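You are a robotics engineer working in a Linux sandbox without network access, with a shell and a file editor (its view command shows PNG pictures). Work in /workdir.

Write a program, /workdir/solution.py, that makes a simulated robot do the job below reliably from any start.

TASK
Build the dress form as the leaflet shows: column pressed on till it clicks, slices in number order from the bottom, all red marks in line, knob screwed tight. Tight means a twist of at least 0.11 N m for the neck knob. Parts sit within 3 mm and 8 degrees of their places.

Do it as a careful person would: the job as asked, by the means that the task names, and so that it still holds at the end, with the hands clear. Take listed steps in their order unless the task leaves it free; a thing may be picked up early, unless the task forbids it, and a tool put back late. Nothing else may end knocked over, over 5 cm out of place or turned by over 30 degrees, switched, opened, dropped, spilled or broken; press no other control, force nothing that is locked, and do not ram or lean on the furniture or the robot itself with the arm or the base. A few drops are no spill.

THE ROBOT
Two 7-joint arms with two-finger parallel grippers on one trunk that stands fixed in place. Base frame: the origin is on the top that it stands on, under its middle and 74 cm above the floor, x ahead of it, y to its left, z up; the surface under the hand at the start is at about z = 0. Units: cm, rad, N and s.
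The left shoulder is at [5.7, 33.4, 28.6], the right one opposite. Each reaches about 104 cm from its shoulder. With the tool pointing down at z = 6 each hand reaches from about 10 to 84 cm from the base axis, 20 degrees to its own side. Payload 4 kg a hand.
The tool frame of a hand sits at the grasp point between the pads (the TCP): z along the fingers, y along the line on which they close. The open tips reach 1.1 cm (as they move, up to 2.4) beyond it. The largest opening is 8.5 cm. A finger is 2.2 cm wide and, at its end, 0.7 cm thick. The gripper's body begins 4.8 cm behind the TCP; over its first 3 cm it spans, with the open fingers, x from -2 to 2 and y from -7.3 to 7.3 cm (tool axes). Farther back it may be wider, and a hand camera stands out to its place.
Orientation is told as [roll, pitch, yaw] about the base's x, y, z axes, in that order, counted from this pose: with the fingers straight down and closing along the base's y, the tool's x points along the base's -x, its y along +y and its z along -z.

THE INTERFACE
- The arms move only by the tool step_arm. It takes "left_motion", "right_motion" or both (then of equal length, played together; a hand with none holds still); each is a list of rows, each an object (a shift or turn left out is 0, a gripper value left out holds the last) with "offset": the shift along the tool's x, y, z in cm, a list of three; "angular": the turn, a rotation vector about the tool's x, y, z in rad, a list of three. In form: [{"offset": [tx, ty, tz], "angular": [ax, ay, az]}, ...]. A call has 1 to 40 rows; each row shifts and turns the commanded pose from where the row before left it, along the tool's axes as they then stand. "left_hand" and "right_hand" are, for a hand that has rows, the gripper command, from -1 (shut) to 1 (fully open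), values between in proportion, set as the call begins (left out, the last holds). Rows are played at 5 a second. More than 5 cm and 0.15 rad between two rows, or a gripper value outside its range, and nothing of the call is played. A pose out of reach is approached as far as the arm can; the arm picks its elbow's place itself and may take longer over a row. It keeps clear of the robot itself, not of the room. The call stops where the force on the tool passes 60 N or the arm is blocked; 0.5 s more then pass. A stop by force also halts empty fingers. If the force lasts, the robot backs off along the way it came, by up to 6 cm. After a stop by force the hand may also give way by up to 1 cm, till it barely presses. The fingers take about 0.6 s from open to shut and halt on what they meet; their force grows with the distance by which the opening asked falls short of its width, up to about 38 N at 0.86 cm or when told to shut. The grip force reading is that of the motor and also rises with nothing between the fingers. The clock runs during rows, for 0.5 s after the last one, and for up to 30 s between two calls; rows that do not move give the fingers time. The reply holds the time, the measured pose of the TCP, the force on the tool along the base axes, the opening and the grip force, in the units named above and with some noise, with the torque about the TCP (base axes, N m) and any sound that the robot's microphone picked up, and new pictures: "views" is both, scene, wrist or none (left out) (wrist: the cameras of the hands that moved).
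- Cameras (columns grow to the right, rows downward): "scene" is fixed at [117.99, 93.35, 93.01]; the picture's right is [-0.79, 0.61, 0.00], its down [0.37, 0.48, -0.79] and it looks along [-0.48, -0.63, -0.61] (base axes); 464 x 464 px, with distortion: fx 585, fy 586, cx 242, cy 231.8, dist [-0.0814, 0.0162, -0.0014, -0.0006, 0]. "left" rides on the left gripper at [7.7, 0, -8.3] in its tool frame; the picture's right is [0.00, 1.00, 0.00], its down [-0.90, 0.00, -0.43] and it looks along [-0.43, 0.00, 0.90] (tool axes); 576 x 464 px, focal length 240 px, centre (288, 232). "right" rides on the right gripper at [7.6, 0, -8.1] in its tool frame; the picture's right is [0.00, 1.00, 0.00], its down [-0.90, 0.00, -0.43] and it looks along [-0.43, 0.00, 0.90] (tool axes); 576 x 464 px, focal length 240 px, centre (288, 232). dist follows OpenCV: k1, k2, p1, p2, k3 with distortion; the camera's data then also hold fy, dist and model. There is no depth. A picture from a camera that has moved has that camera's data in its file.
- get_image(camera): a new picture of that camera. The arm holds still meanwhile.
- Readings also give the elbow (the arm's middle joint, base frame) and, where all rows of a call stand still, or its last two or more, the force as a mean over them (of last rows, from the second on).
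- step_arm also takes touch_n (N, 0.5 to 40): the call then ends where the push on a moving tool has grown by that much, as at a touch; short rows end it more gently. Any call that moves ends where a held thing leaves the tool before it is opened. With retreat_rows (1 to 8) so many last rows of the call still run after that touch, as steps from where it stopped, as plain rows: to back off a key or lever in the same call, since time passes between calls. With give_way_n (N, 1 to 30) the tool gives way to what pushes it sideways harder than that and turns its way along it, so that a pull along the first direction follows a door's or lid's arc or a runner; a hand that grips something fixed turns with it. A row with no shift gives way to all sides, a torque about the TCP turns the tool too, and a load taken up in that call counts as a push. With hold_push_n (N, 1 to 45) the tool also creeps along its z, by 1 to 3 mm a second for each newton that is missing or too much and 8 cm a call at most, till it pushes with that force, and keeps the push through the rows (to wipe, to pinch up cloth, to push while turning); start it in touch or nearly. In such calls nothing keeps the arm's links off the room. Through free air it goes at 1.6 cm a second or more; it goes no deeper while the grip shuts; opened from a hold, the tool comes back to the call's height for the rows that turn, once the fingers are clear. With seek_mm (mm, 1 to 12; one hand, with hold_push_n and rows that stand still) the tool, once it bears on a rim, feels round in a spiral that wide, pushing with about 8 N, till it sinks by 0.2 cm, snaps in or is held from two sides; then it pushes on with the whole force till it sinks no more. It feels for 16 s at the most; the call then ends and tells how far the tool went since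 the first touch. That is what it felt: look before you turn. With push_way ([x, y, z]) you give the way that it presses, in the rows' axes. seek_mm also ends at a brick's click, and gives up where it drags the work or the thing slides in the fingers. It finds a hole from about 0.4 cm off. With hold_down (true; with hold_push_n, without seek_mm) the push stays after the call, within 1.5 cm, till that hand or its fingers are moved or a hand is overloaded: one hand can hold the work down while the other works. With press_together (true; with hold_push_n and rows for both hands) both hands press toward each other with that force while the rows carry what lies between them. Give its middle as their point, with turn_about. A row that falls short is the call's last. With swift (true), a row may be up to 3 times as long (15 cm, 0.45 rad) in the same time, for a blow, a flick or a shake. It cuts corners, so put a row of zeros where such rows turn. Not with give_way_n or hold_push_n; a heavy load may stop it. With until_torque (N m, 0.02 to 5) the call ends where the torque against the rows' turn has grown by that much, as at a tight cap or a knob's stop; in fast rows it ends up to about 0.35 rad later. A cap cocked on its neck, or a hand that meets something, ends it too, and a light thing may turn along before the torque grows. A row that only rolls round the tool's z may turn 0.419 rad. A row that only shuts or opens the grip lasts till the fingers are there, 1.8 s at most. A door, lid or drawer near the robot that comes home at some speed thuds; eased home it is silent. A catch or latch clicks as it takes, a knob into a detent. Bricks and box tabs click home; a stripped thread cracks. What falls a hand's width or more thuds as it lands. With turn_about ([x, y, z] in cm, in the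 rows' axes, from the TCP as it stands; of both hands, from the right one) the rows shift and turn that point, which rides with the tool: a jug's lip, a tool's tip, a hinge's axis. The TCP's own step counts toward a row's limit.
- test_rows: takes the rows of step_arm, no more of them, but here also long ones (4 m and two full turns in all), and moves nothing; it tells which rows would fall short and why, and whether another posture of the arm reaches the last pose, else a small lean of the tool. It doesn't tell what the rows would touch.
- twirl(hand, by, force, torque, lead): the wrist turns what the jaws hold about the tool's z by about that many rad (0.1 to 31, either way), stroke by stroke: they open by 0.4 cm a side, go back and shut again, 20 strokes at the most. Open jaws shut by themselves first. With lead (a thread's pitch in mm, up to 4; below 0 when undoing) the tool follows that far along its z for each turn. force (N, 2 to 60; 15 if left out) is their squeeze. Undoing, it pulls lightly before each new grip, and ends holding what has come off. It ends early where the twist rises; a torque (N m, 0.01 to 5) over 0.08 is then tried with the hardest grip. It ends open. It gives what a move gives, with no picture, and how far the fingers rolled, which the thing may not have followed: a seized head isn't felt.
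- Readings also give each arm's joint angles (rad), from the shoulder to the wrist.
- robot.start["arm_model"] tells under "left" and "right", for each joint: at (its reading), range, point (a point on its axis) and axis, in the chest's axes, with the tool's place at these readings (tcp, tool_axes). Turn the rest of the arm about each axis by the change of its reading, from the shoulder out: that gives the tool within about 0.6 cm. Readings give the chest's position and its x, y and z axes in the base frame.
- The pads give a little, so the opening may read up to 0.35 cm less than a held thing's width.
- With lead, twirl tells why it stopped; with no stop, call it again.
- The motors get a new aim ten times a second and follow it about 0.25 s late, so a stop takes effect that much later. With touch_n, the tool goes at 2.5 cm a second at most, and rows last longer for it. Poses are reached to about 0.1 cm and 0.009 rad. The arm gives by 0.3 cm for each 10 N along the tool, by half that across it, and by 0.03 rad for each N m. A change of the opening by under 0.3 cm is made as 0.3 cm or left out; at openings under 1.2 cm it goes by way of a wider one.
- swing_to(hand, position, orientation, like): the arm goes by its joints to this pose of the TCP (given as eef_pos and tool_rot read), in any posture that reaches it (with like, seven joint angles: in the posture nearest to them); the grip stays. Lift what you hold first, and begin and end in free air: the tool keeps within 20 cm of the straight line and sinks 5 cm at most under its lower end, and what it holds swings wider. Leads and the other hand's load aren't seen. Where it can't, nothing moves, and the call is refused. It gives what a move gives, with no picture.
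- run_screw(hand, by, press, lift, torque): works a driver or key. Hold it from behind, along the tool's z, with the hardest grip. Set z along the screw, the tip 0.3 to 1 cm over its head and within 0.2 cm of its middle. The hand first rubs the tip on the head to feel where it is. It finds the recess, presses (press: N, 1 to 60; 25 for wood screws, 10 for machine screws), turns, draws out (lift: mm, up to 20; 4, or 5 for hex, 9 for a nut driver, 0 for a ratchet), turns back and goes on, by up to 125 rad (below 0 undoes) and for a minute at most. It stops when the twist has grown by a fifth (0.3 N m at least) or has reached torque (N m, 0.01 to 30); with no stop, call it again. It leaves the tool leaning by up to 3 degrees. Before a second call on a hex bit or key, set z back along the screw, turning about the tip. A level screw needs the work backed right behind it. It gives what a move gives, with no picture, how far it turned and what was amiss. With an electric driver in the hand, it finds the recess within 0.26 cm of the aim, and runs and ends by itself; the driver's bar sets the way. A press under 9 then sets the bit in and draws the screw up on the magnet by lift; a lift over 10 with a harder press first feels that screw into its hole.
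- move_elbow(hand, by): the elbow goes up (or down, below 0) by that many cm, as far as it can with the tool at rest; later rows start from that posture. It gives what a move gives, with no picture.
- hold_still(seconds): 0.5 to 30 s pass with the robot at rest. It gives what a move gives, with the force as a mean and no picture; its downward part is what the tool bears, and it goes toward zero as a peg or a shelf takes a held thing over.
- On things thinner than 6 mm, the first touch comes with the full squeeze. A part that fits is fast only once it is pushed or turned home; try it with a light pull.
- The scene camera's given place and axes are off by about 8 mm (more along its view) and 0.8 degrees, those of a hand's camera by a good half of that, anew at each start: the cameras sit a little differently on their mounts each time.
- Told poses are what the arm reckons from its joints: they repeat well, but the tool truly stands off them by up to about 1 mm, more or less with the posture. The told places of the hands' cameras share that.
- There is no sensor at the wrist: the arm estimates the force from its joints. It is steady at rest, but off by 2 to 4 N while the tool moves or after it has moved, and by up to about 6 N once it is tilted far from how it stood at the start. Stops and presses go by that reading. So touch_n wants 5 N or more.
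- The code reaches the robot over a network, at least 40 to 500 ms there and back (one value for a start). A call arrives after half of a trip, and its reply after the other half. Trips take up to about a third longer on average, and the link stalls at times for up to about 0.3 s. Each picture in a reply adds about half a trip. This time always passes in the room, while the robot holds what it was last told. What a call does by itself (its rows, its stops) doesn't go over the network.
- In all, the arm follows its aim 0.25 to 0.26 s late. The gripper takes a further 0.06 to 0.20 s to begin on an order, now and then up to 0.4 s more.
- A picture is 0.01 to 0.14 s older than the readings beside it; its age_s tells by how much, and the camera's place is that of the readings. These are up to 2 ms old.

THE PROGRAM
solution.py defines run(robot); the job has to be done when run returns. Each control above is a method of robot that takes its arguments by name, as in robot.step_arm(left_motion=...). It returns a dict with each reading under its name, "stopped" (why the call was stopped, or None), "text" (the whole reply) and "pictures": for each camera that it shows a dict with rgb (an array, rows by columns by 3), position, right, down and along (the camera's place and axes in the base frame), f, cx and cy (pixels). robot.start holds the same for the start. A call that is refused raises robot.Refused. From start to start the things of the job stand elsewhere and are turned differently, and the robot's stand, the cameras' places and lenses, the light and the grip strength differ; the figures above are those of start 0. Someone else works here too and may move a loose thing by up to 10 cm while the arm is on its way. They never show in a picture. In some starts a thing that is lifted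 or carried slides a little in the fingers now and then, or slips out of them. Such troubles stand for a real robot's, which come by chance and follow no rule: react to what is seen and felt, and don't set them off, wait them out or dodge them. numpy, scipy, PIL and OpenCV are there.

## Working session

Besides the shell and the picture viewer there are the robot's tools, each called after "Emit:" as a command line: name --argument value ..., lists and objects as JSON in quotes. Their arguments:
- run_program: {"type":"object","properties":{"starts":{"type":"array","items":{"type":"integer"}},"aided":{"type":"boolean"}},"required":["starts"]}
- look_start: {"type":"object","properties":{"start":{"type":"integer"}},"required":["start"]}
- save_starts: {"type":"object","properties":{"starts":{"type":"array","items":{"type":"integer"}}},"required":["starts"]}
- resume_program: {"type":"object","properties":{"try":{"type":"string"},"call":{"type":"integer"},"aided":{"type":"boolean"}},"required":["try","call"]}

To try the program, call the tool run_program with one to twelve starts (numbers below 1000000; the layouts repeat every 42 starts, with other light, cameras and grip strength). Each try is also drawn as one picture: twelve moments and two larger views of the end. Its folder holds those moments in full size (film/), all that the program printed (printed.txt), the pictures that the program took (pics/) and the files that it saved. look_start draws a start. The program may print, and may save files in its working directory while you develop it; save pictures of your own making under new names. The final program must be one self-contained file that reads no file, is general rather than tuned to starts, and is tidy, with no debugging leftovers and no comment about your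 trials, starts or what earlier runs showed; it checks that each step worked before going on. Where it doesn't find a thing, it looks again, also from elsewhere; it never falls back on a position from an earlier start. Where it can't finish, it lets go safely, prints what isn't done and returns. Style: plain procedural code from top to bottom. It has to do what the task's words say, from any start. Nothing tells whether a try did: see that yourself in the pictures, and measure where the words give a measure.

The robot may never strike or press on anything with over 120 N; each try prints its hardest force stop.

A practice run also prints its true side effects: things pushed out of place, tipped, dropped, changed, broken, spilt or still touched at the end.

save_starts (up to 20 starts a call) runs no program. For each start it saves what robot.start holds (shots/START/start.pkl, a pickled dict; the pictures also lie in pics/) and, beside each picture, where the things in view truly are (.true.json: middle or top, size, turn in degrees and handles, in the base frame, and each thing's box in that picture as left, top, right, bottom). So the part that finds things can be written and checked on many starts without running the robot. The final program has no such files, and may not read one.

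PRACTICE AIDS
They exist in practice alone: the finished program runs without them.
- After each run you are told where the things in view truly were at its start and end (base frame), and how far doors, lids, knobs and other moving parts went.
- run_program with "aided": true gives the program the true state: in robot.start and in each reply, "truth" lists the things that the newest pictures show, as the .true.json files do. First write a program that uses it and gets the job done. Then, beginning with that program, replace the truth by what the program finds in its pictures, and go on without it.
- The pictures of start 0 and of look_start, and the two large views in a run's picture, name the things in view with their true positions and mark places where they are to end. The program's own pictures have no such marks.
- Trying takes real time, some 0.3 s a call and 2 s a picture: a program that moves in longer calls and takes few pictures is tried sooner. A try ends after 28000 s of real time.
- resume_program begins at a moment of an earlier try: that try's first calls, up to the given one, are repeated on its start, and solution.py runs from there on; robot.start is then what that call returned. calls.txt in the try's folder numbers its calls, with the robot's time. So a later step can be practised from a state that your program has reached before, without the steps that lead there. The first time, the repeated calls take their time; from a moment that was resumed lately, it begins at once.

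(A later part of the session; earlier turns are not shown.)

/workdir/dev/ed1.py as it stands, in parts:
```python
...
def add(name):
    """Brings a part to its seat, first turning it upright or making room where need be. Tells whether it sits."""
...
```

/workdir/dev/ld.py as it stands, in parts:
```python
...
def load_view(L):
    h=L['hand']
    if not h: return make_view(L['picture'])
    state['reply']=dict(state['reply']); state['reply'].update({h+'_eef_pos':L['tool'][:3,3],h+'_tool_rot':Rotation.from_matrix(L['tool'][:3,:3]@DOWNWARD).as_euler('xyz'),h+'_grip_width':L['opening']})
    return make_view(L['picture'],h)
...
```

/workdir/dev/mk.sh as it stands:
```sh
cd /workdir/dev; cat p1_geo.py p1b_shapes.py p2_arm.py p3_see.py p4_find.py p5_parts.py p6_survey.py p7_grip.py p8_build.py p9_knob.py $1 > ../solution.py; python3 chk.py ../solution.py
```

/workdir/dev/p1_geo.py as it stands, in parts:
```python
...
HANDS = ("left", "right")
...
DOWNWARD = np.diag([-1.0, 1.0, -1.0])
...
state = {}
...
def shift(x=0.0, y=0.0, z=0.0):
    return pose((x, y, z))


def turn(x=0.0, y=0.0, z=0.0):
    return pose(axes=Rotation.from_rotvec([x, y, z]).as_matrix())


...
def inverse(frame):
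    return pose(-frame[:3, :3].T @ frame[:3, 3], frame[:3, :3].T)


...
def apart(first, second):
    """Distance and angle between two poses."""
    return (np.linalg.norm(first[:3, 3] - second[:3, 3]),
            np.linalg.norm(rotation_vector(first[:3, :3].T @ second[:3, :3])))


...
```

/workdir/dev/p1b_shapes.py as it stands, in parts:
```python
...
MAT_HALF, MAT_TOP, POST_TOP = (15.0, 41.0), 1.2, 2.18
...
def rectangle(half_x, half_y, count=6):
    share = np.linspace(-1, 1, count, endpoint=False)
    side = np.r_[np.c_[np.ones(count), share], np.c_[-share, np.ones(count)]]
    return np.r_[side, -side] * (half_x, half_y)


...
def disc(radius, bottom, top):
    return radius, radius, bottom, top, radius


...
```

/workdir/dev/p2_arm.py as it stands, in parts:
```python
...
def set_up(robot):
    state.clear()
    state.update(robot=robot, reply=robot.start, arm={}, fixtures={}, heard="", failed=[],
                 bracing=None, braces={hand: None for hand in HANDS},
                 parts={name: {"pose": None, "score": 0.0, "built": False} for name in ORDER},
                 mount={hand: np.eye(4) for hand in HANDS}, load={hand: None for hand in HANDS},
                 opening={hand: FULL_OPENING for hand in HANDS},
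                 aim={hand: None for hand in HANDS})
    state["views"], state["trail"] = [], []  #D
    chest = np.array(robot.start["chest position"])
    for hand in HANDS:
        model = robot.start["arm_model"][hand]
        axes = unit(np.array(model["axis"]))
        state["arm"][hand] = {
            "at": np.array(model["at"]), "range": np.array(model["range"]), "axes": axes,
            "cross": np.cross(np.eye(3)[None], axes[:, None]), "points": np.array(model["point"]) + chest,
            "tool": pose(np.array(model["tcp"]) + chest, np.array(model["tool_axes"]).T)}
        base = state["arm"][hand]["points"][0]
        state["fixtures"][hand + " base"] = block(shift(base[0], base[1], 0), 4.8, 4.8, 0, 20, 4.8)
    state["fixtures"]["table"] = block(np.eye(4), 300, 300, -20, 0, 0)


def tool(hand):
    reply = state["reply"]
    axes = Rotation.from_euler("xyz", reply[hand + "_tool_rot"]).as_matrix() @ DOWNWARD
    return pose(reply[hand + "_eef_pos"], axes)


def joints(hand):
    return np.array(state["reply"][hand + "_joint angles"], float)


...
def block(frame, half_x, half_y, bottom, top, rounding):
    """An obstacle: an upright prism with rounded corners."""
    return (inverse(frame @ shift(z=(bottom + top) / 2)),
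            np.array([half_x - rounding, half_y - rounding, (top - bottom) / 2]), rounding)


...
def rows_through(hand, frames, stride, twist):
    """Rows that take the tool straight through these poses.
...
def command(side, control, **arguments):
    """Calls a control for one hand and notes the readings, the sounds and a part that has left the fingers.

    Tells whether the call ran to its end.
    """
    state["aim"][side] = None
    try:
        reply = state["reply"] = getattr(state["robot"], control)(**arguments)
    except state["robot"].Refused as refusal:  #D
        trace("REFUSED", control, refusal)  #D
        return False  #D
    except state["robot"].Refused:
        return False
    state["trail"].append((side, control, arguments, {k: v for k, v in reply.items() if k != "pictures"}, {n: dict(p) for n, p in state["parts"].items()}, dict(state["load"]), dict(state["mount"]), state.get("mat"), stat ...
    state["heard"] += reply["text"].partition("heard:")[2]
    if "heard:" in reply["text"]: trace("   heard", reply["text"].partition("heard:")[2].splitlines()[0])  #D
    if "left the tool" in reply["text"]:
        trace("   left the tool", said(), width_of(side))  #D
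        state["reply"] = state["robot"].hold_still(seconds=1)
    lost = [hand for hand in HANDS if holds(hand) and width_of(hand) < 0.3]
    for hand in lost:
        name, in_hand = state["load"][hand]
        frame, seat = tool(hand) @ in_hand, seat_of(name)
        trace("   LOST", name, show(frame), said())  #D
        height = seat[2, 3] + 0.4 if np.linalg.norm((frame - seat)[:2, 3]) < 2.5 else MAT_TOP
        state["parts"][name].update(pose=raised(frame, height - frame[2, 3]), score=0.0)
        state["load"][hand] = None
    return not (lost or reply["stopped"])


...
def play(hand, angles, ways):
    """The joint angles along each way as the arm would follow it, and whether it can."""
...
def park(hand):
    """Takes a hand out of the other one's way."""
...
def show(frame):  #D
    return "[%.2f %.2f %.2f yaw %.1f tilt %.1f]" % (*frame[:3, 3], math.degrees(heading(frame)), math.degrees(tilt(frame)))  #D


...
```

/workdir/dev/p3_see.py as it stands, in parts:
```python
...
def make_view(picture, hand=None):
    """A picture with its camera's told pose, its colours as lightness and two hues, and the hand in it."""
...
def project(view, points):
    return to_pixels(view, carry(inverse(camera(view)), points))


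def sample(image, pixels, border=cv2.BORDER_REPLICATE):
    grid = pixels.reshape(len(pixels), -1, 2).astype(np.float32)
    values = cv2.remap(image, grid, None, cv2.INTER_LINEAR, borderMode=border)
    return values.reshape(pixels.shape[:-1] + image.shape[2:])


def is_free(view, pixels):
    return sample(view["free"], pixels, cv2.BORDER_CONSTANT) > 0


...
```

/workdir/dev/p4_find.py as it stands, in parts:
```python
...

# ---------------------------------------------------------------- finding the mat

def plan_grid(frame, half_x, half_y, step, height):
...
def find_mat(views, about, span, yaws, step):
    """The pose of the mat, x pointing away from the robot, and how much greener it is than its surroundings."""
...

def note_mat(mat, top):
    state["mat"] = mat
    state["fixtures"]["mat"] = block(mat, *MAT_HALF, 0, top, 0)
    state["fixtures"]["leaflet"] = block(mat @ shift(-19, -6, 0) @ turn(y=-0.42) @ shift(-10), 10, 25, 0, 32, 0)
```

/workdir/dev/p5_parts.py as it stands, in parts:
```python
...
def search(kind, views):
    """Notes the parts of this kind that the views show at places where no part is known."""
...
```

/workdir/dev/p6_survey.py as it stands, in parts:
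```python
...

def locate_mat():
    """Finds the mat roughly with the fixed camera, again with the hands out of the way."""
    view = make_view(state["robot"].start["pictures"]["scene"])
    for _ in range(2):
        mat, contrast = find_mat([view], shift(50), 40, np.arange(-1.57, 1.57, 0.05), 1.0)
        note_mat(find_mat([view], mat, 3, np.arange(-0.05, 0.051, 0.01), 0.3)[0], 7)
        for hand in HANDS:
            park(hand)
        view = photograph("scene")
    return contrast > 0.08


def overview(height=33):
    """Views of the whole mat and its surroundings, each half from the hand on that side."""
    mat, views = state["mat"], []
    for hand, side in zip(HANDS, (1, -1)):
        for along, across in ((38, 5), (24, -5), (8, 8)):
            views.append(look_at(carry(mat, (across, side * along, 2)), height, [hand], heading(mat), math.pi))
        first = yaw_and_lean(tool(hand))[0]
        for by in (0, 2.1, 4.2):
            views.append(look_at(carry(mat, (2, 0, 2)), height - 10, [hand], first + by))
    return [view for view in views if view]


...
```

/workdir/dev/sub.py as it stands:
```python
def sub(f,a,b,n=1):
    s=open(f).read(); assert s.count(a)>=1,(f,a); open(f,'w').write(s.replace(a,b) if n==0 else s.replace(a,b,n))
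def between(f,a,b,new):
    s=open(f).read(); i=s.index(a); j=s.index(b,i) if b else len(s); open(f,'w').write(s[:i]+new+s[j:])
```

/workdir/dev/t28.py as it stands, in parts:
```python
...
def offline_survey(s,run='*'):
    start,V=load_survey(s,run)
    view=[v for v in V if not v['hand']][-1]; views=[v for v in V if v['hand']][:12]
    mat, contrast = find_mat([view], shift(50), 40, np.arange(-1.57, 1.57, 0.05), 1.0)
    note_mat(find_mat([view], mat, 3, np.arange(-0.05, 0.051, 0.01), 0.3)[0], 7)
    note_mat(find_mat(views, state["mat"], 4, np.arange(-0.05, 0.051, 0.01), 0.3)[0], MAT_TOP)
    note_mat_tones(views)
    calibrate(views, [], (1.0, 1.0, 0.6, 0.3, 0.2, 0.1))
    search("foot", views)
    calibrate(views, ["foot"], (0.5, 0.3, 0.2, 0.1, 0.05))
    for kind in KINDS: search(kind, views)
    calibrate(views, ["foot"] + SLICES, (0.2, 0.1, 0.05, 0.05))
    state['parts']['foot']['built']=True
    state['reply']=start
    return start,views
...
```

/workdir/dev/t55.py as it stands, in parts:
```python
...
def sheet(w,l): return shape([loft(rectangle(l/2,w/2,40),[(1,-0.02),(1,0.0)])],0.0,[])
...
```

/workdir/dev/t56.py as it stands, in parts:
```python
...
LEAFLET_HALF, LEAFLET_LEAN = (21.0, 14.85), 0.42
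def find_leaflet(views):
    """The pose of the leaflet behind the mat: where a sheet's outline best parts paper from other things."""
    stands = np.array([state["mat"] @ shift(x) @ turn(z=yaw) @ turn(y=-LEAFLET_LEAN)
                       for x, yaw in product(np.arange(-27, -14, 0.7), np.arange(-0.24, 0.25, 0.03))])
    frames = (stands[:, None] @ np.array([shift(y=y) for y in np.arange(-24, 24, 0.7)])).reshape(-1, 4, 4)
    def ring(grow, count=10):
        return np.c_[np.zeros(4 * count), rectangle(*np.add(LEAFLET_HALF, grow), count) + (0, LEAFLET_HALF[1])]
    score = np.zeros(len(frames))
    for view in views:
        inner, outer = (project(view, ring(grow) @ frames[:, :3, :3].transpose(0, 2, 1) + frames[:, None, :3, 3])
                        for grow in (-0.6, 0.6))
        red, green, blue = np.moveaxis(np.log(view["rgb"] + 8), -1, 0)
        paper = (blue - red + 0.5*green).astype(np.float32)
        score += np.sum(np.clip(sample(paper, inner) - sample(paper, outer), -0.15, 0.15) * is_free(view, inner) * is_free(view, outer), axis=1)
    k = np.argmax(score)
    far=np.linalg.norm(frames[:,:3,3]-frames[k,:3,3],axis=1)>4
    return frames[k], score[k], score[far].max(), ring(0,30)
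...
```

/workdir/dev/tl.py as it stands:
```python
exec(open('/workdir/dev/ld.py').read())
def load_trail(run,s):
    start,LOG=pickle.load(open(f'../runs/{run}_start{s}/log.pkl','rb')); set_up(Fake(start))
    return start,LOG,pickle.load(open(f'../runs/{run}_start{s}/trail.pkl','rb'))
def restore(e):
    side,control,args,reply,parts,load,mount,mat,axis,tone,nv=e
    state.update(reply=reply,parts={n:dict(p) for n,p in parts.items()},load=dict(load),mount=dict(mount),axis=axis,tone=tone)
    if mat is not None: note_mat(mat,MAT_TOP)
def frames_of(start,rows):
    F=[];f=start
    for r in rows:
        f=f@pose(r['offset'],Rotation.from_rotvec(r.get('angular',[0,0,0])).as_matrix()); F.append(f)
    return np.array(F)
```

View /tmp/m.png

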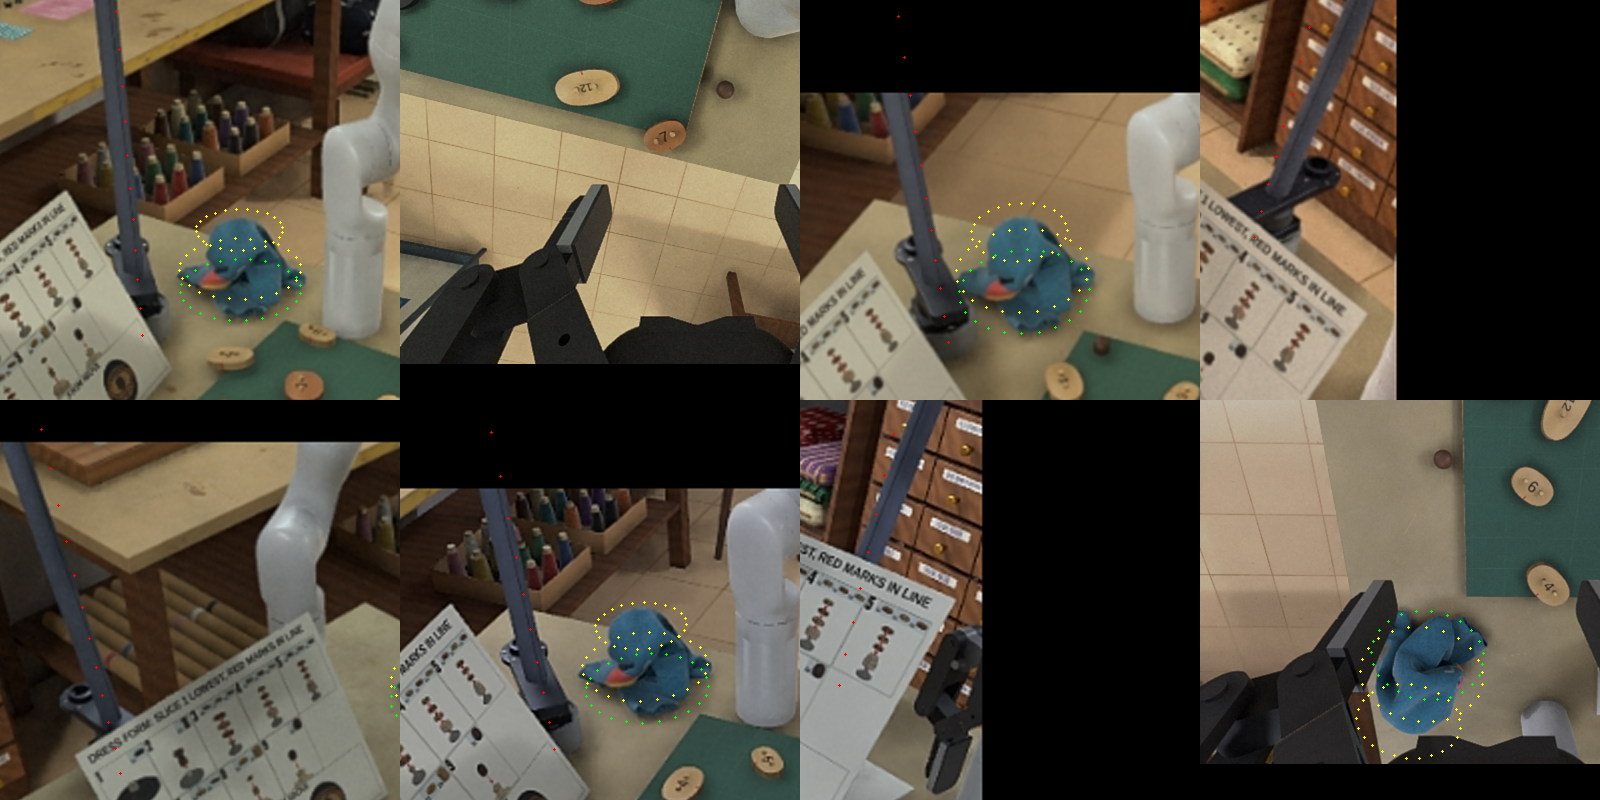

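```bash
cd /workdir/dev; cat > ed12.py <<'EOF'
from sub import *
f='p4_find.py'
sub(f,'''# ---------------------------------------------------------------- finding the mat
''','''# ---------------------------------------------------------------- finding the mat and the leaflet

LEAFLET_HALF, LEAFLET_LEAN = (21.0, 14.85), 0.42

''')
between(f,'def note_mat(',None,'''def note_mat(mat, top):
    """Notes the mat as an obstacle, and with it the heap of cloth that lies behind its left end."""
    state["mat"], cloth = mat, mat @ shift(-28.5, 48)
    state["fixtures"].update(mat=block(mat, *MAT_HALF, 0, top, 0), hem=block(cloth, *disc(10, 0, 4)),
                             cloth=block(cloth, *disc(7, 0, 11)))


def leaflet_at(x, yaw):
    """A pose of the leaflet: its origin in the middle of its lower edge, x out of its face, z up the sheet."""
    return state["mat"] @ shift(x) @ turn(z=yaw) @ turn(y=-LEAFLET_LEAN)


def note_leaflet(frame, half_width):
    """Notes the leaflet and its stand as an obstacle."""
    state["fixtures"]["leaflet"] = block(frame @ shift(-9), 10, half_width, -1, 2 * LEAFLET_HALF[1] + 1.5, 0)


def find_leaflet(views):
    """Notes the leaflet where a sheet's outline best parts white paper from other things, if it does so clearly."""
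    stands = np.array([leaflet_at(x, yaw) for x, yaw in product(np.arange(-27, -14, 0.7), np.arange(-0.24, 0.25, 0.03))])
    frames = (stands[:, None] @ np.array([shift(y=y) for y in np.arange(-24, 24, 0.7)])).reshape(-1, 4, 4)
    rings = [np.c_[np.zeros(40), rectangle(*np.add(LEAFLET_HALF, more), 10) + (0, LEAFLET_HALF[1])] for more in (-0.6, 0.6)]
    score = np.zeros(len(frames))
    for view in views:
        inner, outer = (project(view, ring @ frames[:, :3, :3].transpose(0, 2, 1) + frames[:, None, :3, 3]) for ring in rings)
        whiteness = (np.log(view["rgb"] + 8) @ (-1, 0.5, 1)).astype(np.float32)
        contrast = np.clip(sample(whiteness, inner) - sample(whiteness, outer), -0.15, 0.15)
        score += np.sum(contrast * is_free(view, inner) * is_free(view, outer), axis=1)
    trace("leaflet", score.max(), (inverse(state["mat"]) @ frames[np.argmax(score)])[:2, [1, 3]])  #D
    if score.max() > 4:
        note_leaflet(frames[np.argmax(score)], LEAFLET_HALF[0] + 1.5)
''')
f='p6_survey.py'
between(f,'def locate_mat(','def overview(','''def locate_mat():
    """Finds the mat roughly with the fixed camera, again with the hands out of the way. Tells whether it did."""
    views = [make_view(state["robot"].start["pictures"]["scene"])]
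    for _ in range(2):
        mat, contrast = find_mat(views, shift(50), 40, np.arange(-1.57, 1.57, 0.05), 1.0)
        note_mat(find_mat(views, mat, 3, np.arange(-0.05, 0.051, 0.01), 0.3)[0], 7)
        note_leaflet(leaflet_at(-18, 0), LEAFLET_HALF[0] + 11)
        trace("mat", show(state["mat"]), contrast)  #D
        for hand in HANDS:
            park(hand)
        views.append(photograph("scene"))
    return contrast > 0.08


''')
sub(f,'''            search("foot", views)
''','''            find_leaflet(views)
            search("foot", views)
''')
f='p2_arm.py'
sub(f,'''    state["fixtures"]["table"] = block(np.eye(4), 300, 300, -20, 0, 0)
''','''    state["fixtures"].update(table=block(np.eye(4), 300, 300, -20, 0, 0),
                             mast=block(shift(z=10) @ turn(y=-0.35), *disc(3.5, -10, 80)))
''')
sub(f,'''state.get("tone"), len(state["views"])))  #D''','''state.get("tone"), (len(state["views"]), dict(state["fixtures"]))))  #D''')
sub('tl.py','''    if mat is not None: note_mat(mat,MAT_TOP)
''','''    if mat is not None: note_mat(mat,MAT_TOP); note_leaflet(leaflet_at(-20,0)@shift(y=-5),24)
    if isinstance(nv,tuple): state['fixtures']=dict(nv[1])
''')
EOF
python3 ed12.py; sh mk.sh; cat t28.py; cat > t58.py <<'EOF'
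exec(open('/workdir/dev/tl.py').read())
def teleport(hand,way):
    (track,),_=play(hand,joints(hand),way[None]); r=state['reply']=dict(state['reply'])
    r[hand+'_joint angles']=track[-1]; r[hand+'_eef_pos']=way[-1][:3,3]; r[hand+'_tool_rot']=Rotation.from_matrix(way[-1][:3,:3]@DOWNWARD).as_euler('xyz')
def move(hand,frames,opening=None,rest=0):
    state['aim'][hand]=None
    teleport(hand,frames_of(tool(hand),rows_through(hand,frames,4.9,0.148))); return True
def command(*a,**k): return False
done=set()
for d in sorted(glob.glob('../runs/01[6-7]_start*'),reverse=True):
    run,s=os.path.basename(d).split('_start')
    if int(s)%42 in done: continue
    done.add(int(s)%42)
    start,LOG,T=load_trail(run,s); true_mat=T[-1][7]; msgs=[]
    trace=lambda *a: msgs.append(a)
    photograph=lambda src: load_view(LOG[0]) if src=='scene' else {'hand':src,'tool':tool(src)}
    ok=locate_mat(); m=state['mat']
    views=overview()
    old=[L['tool'] for L in LOG[:16] if L['hand']][:12]
    print(s,ok,'mat err',np.round(apart(m,true_mat),2),'contrast',[round(float(a[2]),2) for a in msgs if a[0]=='mat'],'views',len(views),'moved',[round(apart(a['tool'],b)[0]) for a,b in zip(views,old)],[a[0] for a in msgs if a[0]!='mat'],flush=True)
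EOF
OMP_NUM_THREADS=1 python3 t58.py
```

```text
unused: ['label', 'slice_shape'] dups: []
exec(open('/workdir/dev/ld.py').read())
trace=lambda *a:None
def offline_survey(s,run='*'):
    start,V=load_survey(s,run)
    view=[v for v in V if not v['hand']][-1]; views=[v for v in V if v['hand']][:12]
    mat, contrast = find_mat([view], shift(50), 40, np.arange(-1.57, 1.57, 0.05), 1.0)
    note_mat(find_mat([view], mat, 3, np.arange(-0.05, 0.051, 0.01), 0.3)[0], 7)
    note_mat(find_mat(views, state["mat"], 4, np.arange(-0.05, 0.051, 0.01), 0.3)[0], MAT_TOP)
    note_mat_tones(views)
    calibrate(views, [], (1.0, 1.0, 0.6, 0.3, 0.2, 0.1))
    search("foot", views)
    calibrate(views, ["foot"], (0.5, 0.3, 0.2, 0.1, 0.05))
    for kind in KINDS: search(kind, views)
    calibrate(views, ["foot"] + SLICES, (0.2, 0.1, 0.05, 0.05))
    state['parts']['foot']['built']=True
    state['reply']=start
    return start,views
def load_state(s):
    f=f'/tmp/sv{s}.pkl'
    if not os.path.exists(f):
        start,_=offline_survey(s,'0*'); pickle.dump((start,{k:state[k] for k in ('parts','mount','mat','tone')}),open(f,'wb'))
    start,st=pickle.load(open(f,'rb')); set_up(Fake(start)); state.update(st); note_mat(st['mat'],MAT_TOP); note_foot()
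if __name__=='__main__':
  for s in map(int,sys.argv[1:]):
    load_state(s)
    out=[];t=time.time()
    for n in ORDER[1:]:
        p=state['parts'][n]
        if n=='knob': state["braces"] = {hand: bracing_plan(hand) for hand in HANDS}
        if p['pose'] is None: out.append(n+':MISSING')
        else:
            P=grip_plans(n)
            d=np.linalg.norm((p['pose']-state['axis'])[:2,3])
            if not P: out.append(f'{n}:NONE(tilt {tilt(p["pose"]):.2f} d{d:.0f})')
            elif P[0][0]>2.6: out.append(f'{n}:{P[0][0]:.1f}{P[0][1][0]}{"" if P[0][6] else "*"} s{slant(P[0][3]):.1f} t{tilt(p["pose"]):.1f} d{d:.0f}')
        p['pose']=seat_of(n); p['built']=True
    print(s,'%.0fs'%(time.time()-t),' | '.join(out),flush=True)
61 True mat err [1.1  0.01] contrast [0.22, 0.22] views 12 moved [0, 0, 0, 0, 0, 0, 0, 0, 0, 0, 0, 0] ['   sweep', '   elbow', '   elbow', '   elbow']
55 True mat err [2.18 0.  ] contrast [0.25, 0.25] views 12 moved [0, 0, 0, 0, 0, 0, 0, 0, 0, 0, 0, 0] ['   elbow', '   elbow', '   elbow', '   elbow', '   elbow']
51 True mat err [1.45 0.01] contrast [0.26, 0.26] views 12 moved [0, 0, 0, 0, 0, 0, 0, 0, 0, 0, 0, 0] ['   sweep', '   sweep', '   elbow', '   elbow', '   elbow']
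49 True mat err [0.69 0.01] contrast [0.25, 0.25] views 12 moved [0, 0, 0, 0, 0, 0, 0, 0, 0, 0, 0, 0] ['   elbow', '   sweep', '   elbow', '   elbow', '   elbow']
48 True mat err [1.7  0.01] contrast [0.23, 0.23] views 12 moved [0, 0, 0, 0, 0, 0, 0, 0, 0, 0, 0, 0] ['   elbow', '   sweep', '   elbow', '   elbow', '   elbow', '   elbow', '   elbow', '   elbow', '   elbow']
47 True mat err [1.28 0.  ] contrast [0.25, 0.25] views 12 moved [0, 0, 0, 0, 0, 0, 0, 0, 0, 0, 0, 0] ['   sweep', '   elbow', '   elbow', '   elbow']
46 True mat err [1.03 0.  ] contrast [0.27, 0.27] views 12 moved [0, 0, 0, 0, 0, 0, 0, 0, 0, 0, 0, 0] ['   sweep', '   elbow', '   elbow', '   elbow']
43 True mat err [1.49 0.02] contrast [0.27, 0.27] views 12 moved [0, 0, 0, 0, 0, 0, 0, 0, 0, 0, 0, 0] ['   sweep', '   elbow', '   elbow', '   elbow', '   elbow']
42 True mat err [0.96 0.02] contrast [0.25, 0.25] views 12 moved [0, 0, 0, 0, 0, 0, 0, 0, 0, 0, 0, 0] ['   elbow', '   elbow', '   elbow']
17 True mat err [1.51 0.01] contrast [0.24, 0.24] views 12 moved [0, 0, 0, 0, 0, 0, 0, 0, 0, 0, 0, 0] ['   sweep', '   elbow', '   elbow', '   elbow', '   elbow']
16 True mat err [0.49 0.01] contrast [0.24, 0.24] views 12 moved [0, 0, 0, 0, 0, 0, 0, 0, 0, 0, 0, 0] ['   sweep', '   sweep', '   elbow', '   elbow', '   elbow']
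11 True mat err [1.43 0.01] contrast [0.16, 0.16] views 12 moved [0, 0, 0, 0, 0, 0, 0, 0, 0, 0, 0, 0] ['   elbow', '   elbow', '   elbow', '   elbow', '   elbow', '   elbow', '   elbow', '   elbow', '   elbow', '   elbow', '   elbow', '   elbow', '   elbow']
8 True mat err [1.71 0.01] contrast [0.22, 0.22] views 12 moved [0, 0, 0, 0, 0, 0, 0, 0, 0, 0, 0, 0] ['   elbow', '   elbow', '   elbow']
3 True mat err [2.21 0.01] contrast [0.23, 0.23] views 12 moved [0, 0, 0, 0, 0, 0, 0, 0, 0, 0, 0, 0] ['   elbow', '   sweep', '   elbow', '   elbow']
2 True mat err [1.64 0.01] contrast [0.27, 0.27] views 12 moved [0, 0, 0, 0, 0, 0, 0, 0, 0, 0, 0, 0] ['   sweep', '   sweep', '   elbow', '   elbow', '   elbow']
18 True mat err [2.48 0.  ] contrast [0.28, 0.28] views 12 moved [0, 0, 0, 0, 0, 0, 0, 0, 0, 0, 0, 0] ['   sweep', '   elbow', '   elbow', '   elbow', '   elbow', '   elbow', '   elbow', '   elbow']
15 True mat err [0.26 0.  ] contrast [0.25, 0.25] views 12 moved [0, 0, 0, 0, 0, 0, 0, 0, 0, 0, 0, 0] ['   sweep', '   elbow', '   elbow', '   elbow']
12 True mat err [1.78 0.  ] contrast [0.24, 0.18] views 12 moved [0, 0, 0, 0, 0, 0, 0, 0, 0, 0, 0, 0] ['   sweep', '   elbow', '   elbow', '   elbow']
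10 True mat err [0.66 0.01] contrast [0.26, 0.26] views 12 moved [0, 0, 0, 0, 0, 0, 0, 0, 0, 0, 0, 0] ['   elbow', '   elbow', '   elbow', '   elbow', '   elbow', '   elbow', '   elbow', '   elbow', '   elbow']
```

```bash
cd /workdir; ls; ls runs | tail -30; wc -l solution.py dev/p*.py; cat dev/mk.sh
```

```text
__pycache__
dev
pics
runs
shots
solution.py
start0
014_start2
014_start4
014_start5
014_start7
014_start9
015_start0
016_start1
016_start10
016_start12
016_start15
016_start16
016_start18
016_start2
016_start3
016_start4
016_start6
016_start8
016_start9
017_start11
017_start16
017_start17
017_start42
017_start43
017_start46
017_start47
017_start48
017_start49
017_start51
017_start55
017_start61
  2120 solution.py
    86 dev/p1_geo.py
   140 dev/p1b_shapes.py
   500 dev/p2_arm.py
   214 dev/p3_see.py
   119 dev/p4_find.py
   265 dev/p5_parts.py
   164 dev/p6_survey.py
   153 dev/p7_grip.py
   266 dev/p8_build.py
   213 dev/p9_knob.py
  4240 total
cd /workdir/dev; cat p1_geo.py p1b_shapes.py p2_arm.py p3_see.py p4_find.py p5_parts.py p6_survey.py p7_grip.py p8_build.py p9_knob.py $1 > ../solution.py; python3 chk.py ../solution.py
```

```bash
cd /workdir/dev; cat p1_geo.py p1b_shapes.py
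```

```text
"""Builds the dress form: column, slices 1 to 14, neck, collar and knob."""
import math
from itertools import product

import cv2
import numpy as np
from scipy import linalg, ndimage
from scipy.spatial.transform import Rotation

# Lengths are in cm and angles in rad. A pose is a 4 x 4 matrix, in the base frame unless told.
HANDS = ("left", "right")
UP = np.array([0.0, 0.0, 1.0])
DOWNWARD = np.diag([-1.0, 1.0, -1.0])
FULL_OPENING = 8.5

state = {}


# ---------------------------------------------------------------- poses

def pose(place=(0, 0, 0), axes=None):
    result = np.eye(4)
    result[:3, 3] = place
    if axes is not None:
        result[:3, :3] = axes
    return result


def shift(x=0.0, y=0.0, z=0.0):
    return pose((x, y, z))


def turn(x=0.0, y=0.0, z=0.0):
    return pose(axes=Rotation.from_rotvec([x, y, z]).as_matrix())


def raised(frame, by):
    return shift(z=by) @ frame


def inverse(frame):
    return pose(-frame[:3, :3].T @ frame[:3, 3], frame[:3, :3].T)


def carry(frame, points):
    return np.asarray(points) @ frame[:3, :3].T + frame[:3, 3]


def unit(vectors):
    return vectors / (np.linalg.norm(vectors, axis=-1, keepdims=True) + 1e-12)


def wrap(angle):
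    return (angle + math.pi) % (2 * math.pi) - math.pi


def heading(frame):
    return math.atan2(frame[1, 0], frame[0, 0])


def tilt(frame):
    return math.acos(np.clip(frame[2, 2], -1, 1))


def rotation_vector(axes):
    return Rotation.from_matrix(axes).as_rotvec()


def apart(first, second):
    """Distance and angle between two poses."""
    return (np.linalg.norm(first[:3, 3] - second[:3, 3]),
            np.linalg.norm(rotation_vector(first[:3, :3].T @ second[:3, :3])))


def level(place, yaw):
    return shift(*place) @ turn(z=yaw)


def tool_at(place, yaw):
    return level(place, yaw) @ pose(axes=DOWNWARD)


def lean_to(direction):
    """The shortest rotation vector that turns the vertical into this direction."""
    across = np.cross(UP, direction)
    return unit(across) * math.atan2(np.linalg.norm(across), direction[2])


# ---------------------------------------------------------------- the parts' shapes
# A part's frame has its origin under its middle, z up its axis and its red mark toward -y.

MAT_HALF, MAT_TOP, POST_TOP = (15.0, 41.0), 1.2, 2.18
SLICE_THICKNESS, PEG_OFFSET, PEG_HEIGHT, STUD_TOP = 1.2, 1.3, 0.7, 4.3
SLICE_SIZES = {  # half width, depth in front of the pegs, depth behind them
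    1: (4.08, 2.39, 2.69), 2: (4.38, 2.53, 3.00), 3: (4.18, 2.58, 2.73), 4: (3.84, 2.44, 2.39),
    5: (3.39, 2.23, 2.09), 6: (2.98, 2.04, 1.88), 7: (3.14, 2.25, 2.04), 8: (3.38, 2.59, 2.18),
    9: (3.63, 3.08, 2.34), 10: (3.78, 3.28, 2.45), 11: (3.93, 2.79, 2.48), 12: (4.28, 2.25, 2.29),
    13: (4.58, 1.79, 2.00), 14: (3.28, 1.54, 1.69)}
SLICES = [f"slice {number}" for number in SLICE_SIZES]


def oval(half_width, front, back, power=2.0, count=48):
    angle = (np.arange(count) + 0.5) * 2 * math.pi / count
    cos, sin = np.cos(angle), np.sin(angle)
    radius = (np.abs(cos) ** power + np.abs(sin) ** power) ** (-1 / power)
    return np.c_[half_width * radius * cos, np.where(sin < 0, front, back) * radius * sin]


def rectangle(half_x, half_y, count=6):
    share = np.linspace(-1, 1, count, endpoint=False)
    side = np.r_[np.c_[np.ones(count), share], np.c_[-share, np.ones(count)]]
    return np.r_[side, -side] * (half_x, half_y)


def loft(section, profile, x=0.0, y=0.0, weight=1.0):
    """The edges of a solid whose section is scaled along a profile of (scale, height).

    Each row holds a point, the edge's direction, the normals of its two faces and a weight.
    """
    profile = np.array(profile, float)
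    fine = [profile[:1]]
    for low, high in zip(profile, profile[1:]):
        fine.append(np.linspace(low, high, 2 + int(abs(high[1] - low[1]) / 0.35))[1:])
    rings = np.array([np.c_[section * scale + (x, y), np.full(len(section), z)] for scale, z in np.vstack(fine)])
    rise, ahead = np.diff(rings, axis=0), np.roll(rings, -1, axis=1) - rings
    around = ahead + np.roll(ahead, 1, axis=1)
    bands = unit(np.cross(around[:-1] + around[1:], rise))
    cap = np.tile(UP, (1, len(section), 1))
    facets = unit(np.cross(ahead[:-1] + ahead[1:], rise))
    rims = np.concatenate([rings, unit(around), np.r_[-cap, bands], np.r_[bands, cap]], axis=2)
    seams = np.concatenate([rings[:-1] + rise / 2, unit(rise), np.roll(facets, 1, axis=1), facets], axis=2)
    edges = np.r_[rims.reshape(-1, 12), seams.reshape(-1, 12)]
    return np.c_[edges, np.full(len(edges), weight)]


def lathe(profile, count=40, **where):
    return loft(oval(1, 1, 1, count=count), profile, **where)


def pegs(height):
    profile = [(0.35, height), (0.35, height + PEG_HEIGHT - 0.1), (0.27, height + PEG_HEIGHT)]
    return [lathe(profile, 16, x=side * PEG_OFFSET, weight=0.3) for side in (-1, 1)]


def shape(solids, height, blocks, cores=()):
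    """A part: its edges, the height at which the next part sits, prisms round it and prisms inside it."""
    edges = np.vstack(solids)
    return {"edges": edges, "height": height, "blocks": blocks, "cores": cores,
            "skin": edges[np.linspace(0, len(edges) - 1, 70).astype(int), :3]}


def disc(radius, bottom, top):
    return radius, radius, bottom, top, radius


def slice_shape(number):
    half_width, front, back = SLICE_SIZES[number]
    body = loft(oval(half_width, front, back, 2.35, 96), [(1, 0), (1, SLICE_THICKNESS)])
    body[body[:, 2] < 0.01, 12] = 0.3
    deep = max(front, back)
    plate = (half_width, deep, 0, SLICE_THICKNESS, 0.9 * deep)
    if number == 14:
        stud = lathe([(0.3, SLICE_THICKNESS), (0.3, STUD_TOP)], 16, weight=0.3)
        return shape([body, stud], SLICE_THICKNESS, [plate, disc(0.3, 0, STUD_TOP)])
    return shape([body] + pegs(SLICE_THICKNESS), SLICE_THICKNESS, [plate, (1.65, 0.38, 0, 1.9, 0.38)])


def bore(radius, bottom, top):
    """The two mouths of a hole, each seen only from its own side."""
    rims = lathe([(radius, bottom), (radius, top)], 16, weight=0.5)
    rims = rims[(np.abs(rims[:, 5]) < 0.5) & (np.abs(rims[:, 8] + rims[:, 11]) > 0.5)]
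    rims[:, 6:9] = rims[:, 9:12] = np.outer(np.sign(rims[:, 8] + rims[:, 11]), UP / 2)
    return rims


SHAPES = {name: slice_shape(number) for name, number in zip(SLICES, SLICE_SIZES)}
SHAPES["mat"] = shape([loft(rectangle(14.82, 40.8, 60), [(1, MAT_TOP - 0.01), (1, MAT_TOP)], weight=0.5)], MAT_TOP, [])
SHAPES["foot"] = shape(
    [lathe([(4.8, 0.2), (4.8, 0.92), (3.6, 1.3), (1.5, 1.6)], 64), loft(rectangle(0.79, 0.49), [(1, 1.6), (1, 3.0)])],
    1.6, [disc(4.8, 0, 1.6), (0.8, 0.5, 0, 3.0, 0)], [disc(4.6, 0, 0.8), disc(3.4, 0, 1.1)])
SHAPES["column"] = shape(
    [lathe([(1.5, 0), (1.5, 1.5), (1.19, 1.85), (1.08, 2.5), (1.19, 3.26), (1.88, 3.88), (1.88, 4.5)])] + pegs(4.5),
    4.5, [disc(1.5, 0, 3.6), disc(1.88, 3.6, 5.2)], [disc(1.4, 0.05, 1.4), disc(1, 0.1, 4), disc(1.8, 3.9, 4.45)])
SHAPES["neck"] = shape([lathe([(1.2, 0.04), (1.2, 1.96)], 32), bore(0.33, 0, 2.0)], 2.0, [disc(1.2, 0, 2.0)])
SHAPES["collar"] = shape([lathe([(1.33, 0.02), (1.33, 0.3)], 32), bore(0.35, 0, 0.32)], 0.3, [disc(1.35, 0, 0.3)])
SHAPES["knob"] = shape([lathe([(0.92, 0), (1.24, 0.5), (1.24, 1.6), (1.0, 2.08), (0.35, 2.4)], 32), bore(0.33, 0, 1)[:16]],
                       2.4, [disc(1.25, 0, 2.4)], [disc(1.1, 0.45, 1.7)])
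ORDER = ["foot", "column"] + SLICES + ["neck", "collar", "knob"]

LOOKS = {  # tone (see tones), then the least and greatest length and width of a patch that shows the part
    "foot": ((0.35, -0.15, -0.3), (8.0, 12.0, 7.5, 11.0)), "column": ((0.61, 0.05, -0.35), (3.4, 7.5, 2.6, 5.0)),
    "orange": ((0.71, 0.26, 0.22), (5.2, 10.8, 3.0, 7.2)), "pale": ((0.52, 0.19, 0.55), (5.0, 10.5, 2.7, 7.2)),
    "neck": ((0.55, 0.22, 0.5), (2.0, 4.2, 1.6, 3.3)), "collar": ((0.65, 0.85, 0.1), (2.2, 3.6, 1.8, 3.4)),
    "knob": ((0.61, 0.05, -0.35), (2.1, 3.9, 1.6, 3.2))}
KIND = {name: name for name in ORDER} | {name: ("orange", "pale")[k % 2] for k, name in enumerate(SLICES)}
DIGITS = """
...+##+... ...+##+... ..+####+.. ..+####+.. .....+##.. .########. ...+###... +########. ..+####+.. ..+###+...
..##++##.. ..####+... .###+###+. .#######+. ....+###.. .###+++++. ..###+##.. .########. .###++##+. .+##+###..
.+#+..+#+. .#++##+... .##...+##. .##...###. ....#+##.. .##....... .+#+...+.. ......+#+. .##...+##. .##...+#+.
.##....##. .+..##+... ......+##. ......+##. ...##.##.. .##....... .##....... ......##.. .##...+##. +##....##.
.##....##. ....##+... ......###. ......##+. ..+#..##.. .##+####+. .##..++... .....##+.. .+#+..##+. +##....##.
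.##....##+ ....##+... .....###.. ...+###+.. ..#+..##.. .########. .##+####+. ....+##... ..+####+.. .##+..+##.
.##....##+ ....##+... ....###... ....####.. .##...##+. .++...+##+ .##+..+##. ....##+... .+##++##+. .+#######.
.##...+##+ ....##+... ...###.... ......+##. +#+...##+. .......##+ .##....##+ ...+##.... +##....##. ...++..##.
.##...+##+ ....##+... ..##+..... .+.....##. ########## .......##+ .##....##+ ...##+.... +##....##. .......##.
.+#+..###. ....##+... .##+...... +##...+##. ++++++##++ +##...+##. .+#+...##. ...##..... +##....##. .+#...##+.
..######.. .+++###++. +########. .#######+. ......##.. .#######+. ..##++##+. ..+##..... .###++###. .+######..
...+##+... .########. +########. ..+####+.. ......+#.. ..+###+... ...+###+.. ..+##..... ..+####+.. ..+###+...
"""


def label(number):
    """A slice's printed number: a grid of points on its top and the ink at each."""
    rows = [line.split() for line in DIGITS.strip().splitlines()]
    ink = np.pad([[".+#".index(dot) for digit in str(number) for dot in row[int(digit)]] for row in rows], ((2, 2), (1, 1)))
    scale = 1.0 if number < 10 else 0.7
    x, y = np.meshgrid(*((np.arange(count) - (count - 1) / 2) * scale for count in ink.shape[::-1]))
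    points = np.dstack([0.12 * x - (1.9 if number == 14 else 0), -0.1275 * y, np.full_like(x, SLICE_THICKNESS)])
    return points, ink.astype(np.float32)


LABELS = {name: label(number) for name, number in zip(SLICES, SLICE_SIZES)}
RED_MARKS = {name: np.linspace((0, 0.15 - size[1], 1.2), (0, 0.45 - size[1], 1.2), 3)
             for name, size in zip(SLICES, SLICE_SIZES.values())}
RED_MARKS["foot"] = np.linspace((0, -2.0, 1.53), (0, -4.2, 1.15), 8)
RED_MARKS["column"] = np.linspace((0, -1.05, 4.5), (0, -1.75, 4.5), 4)
```

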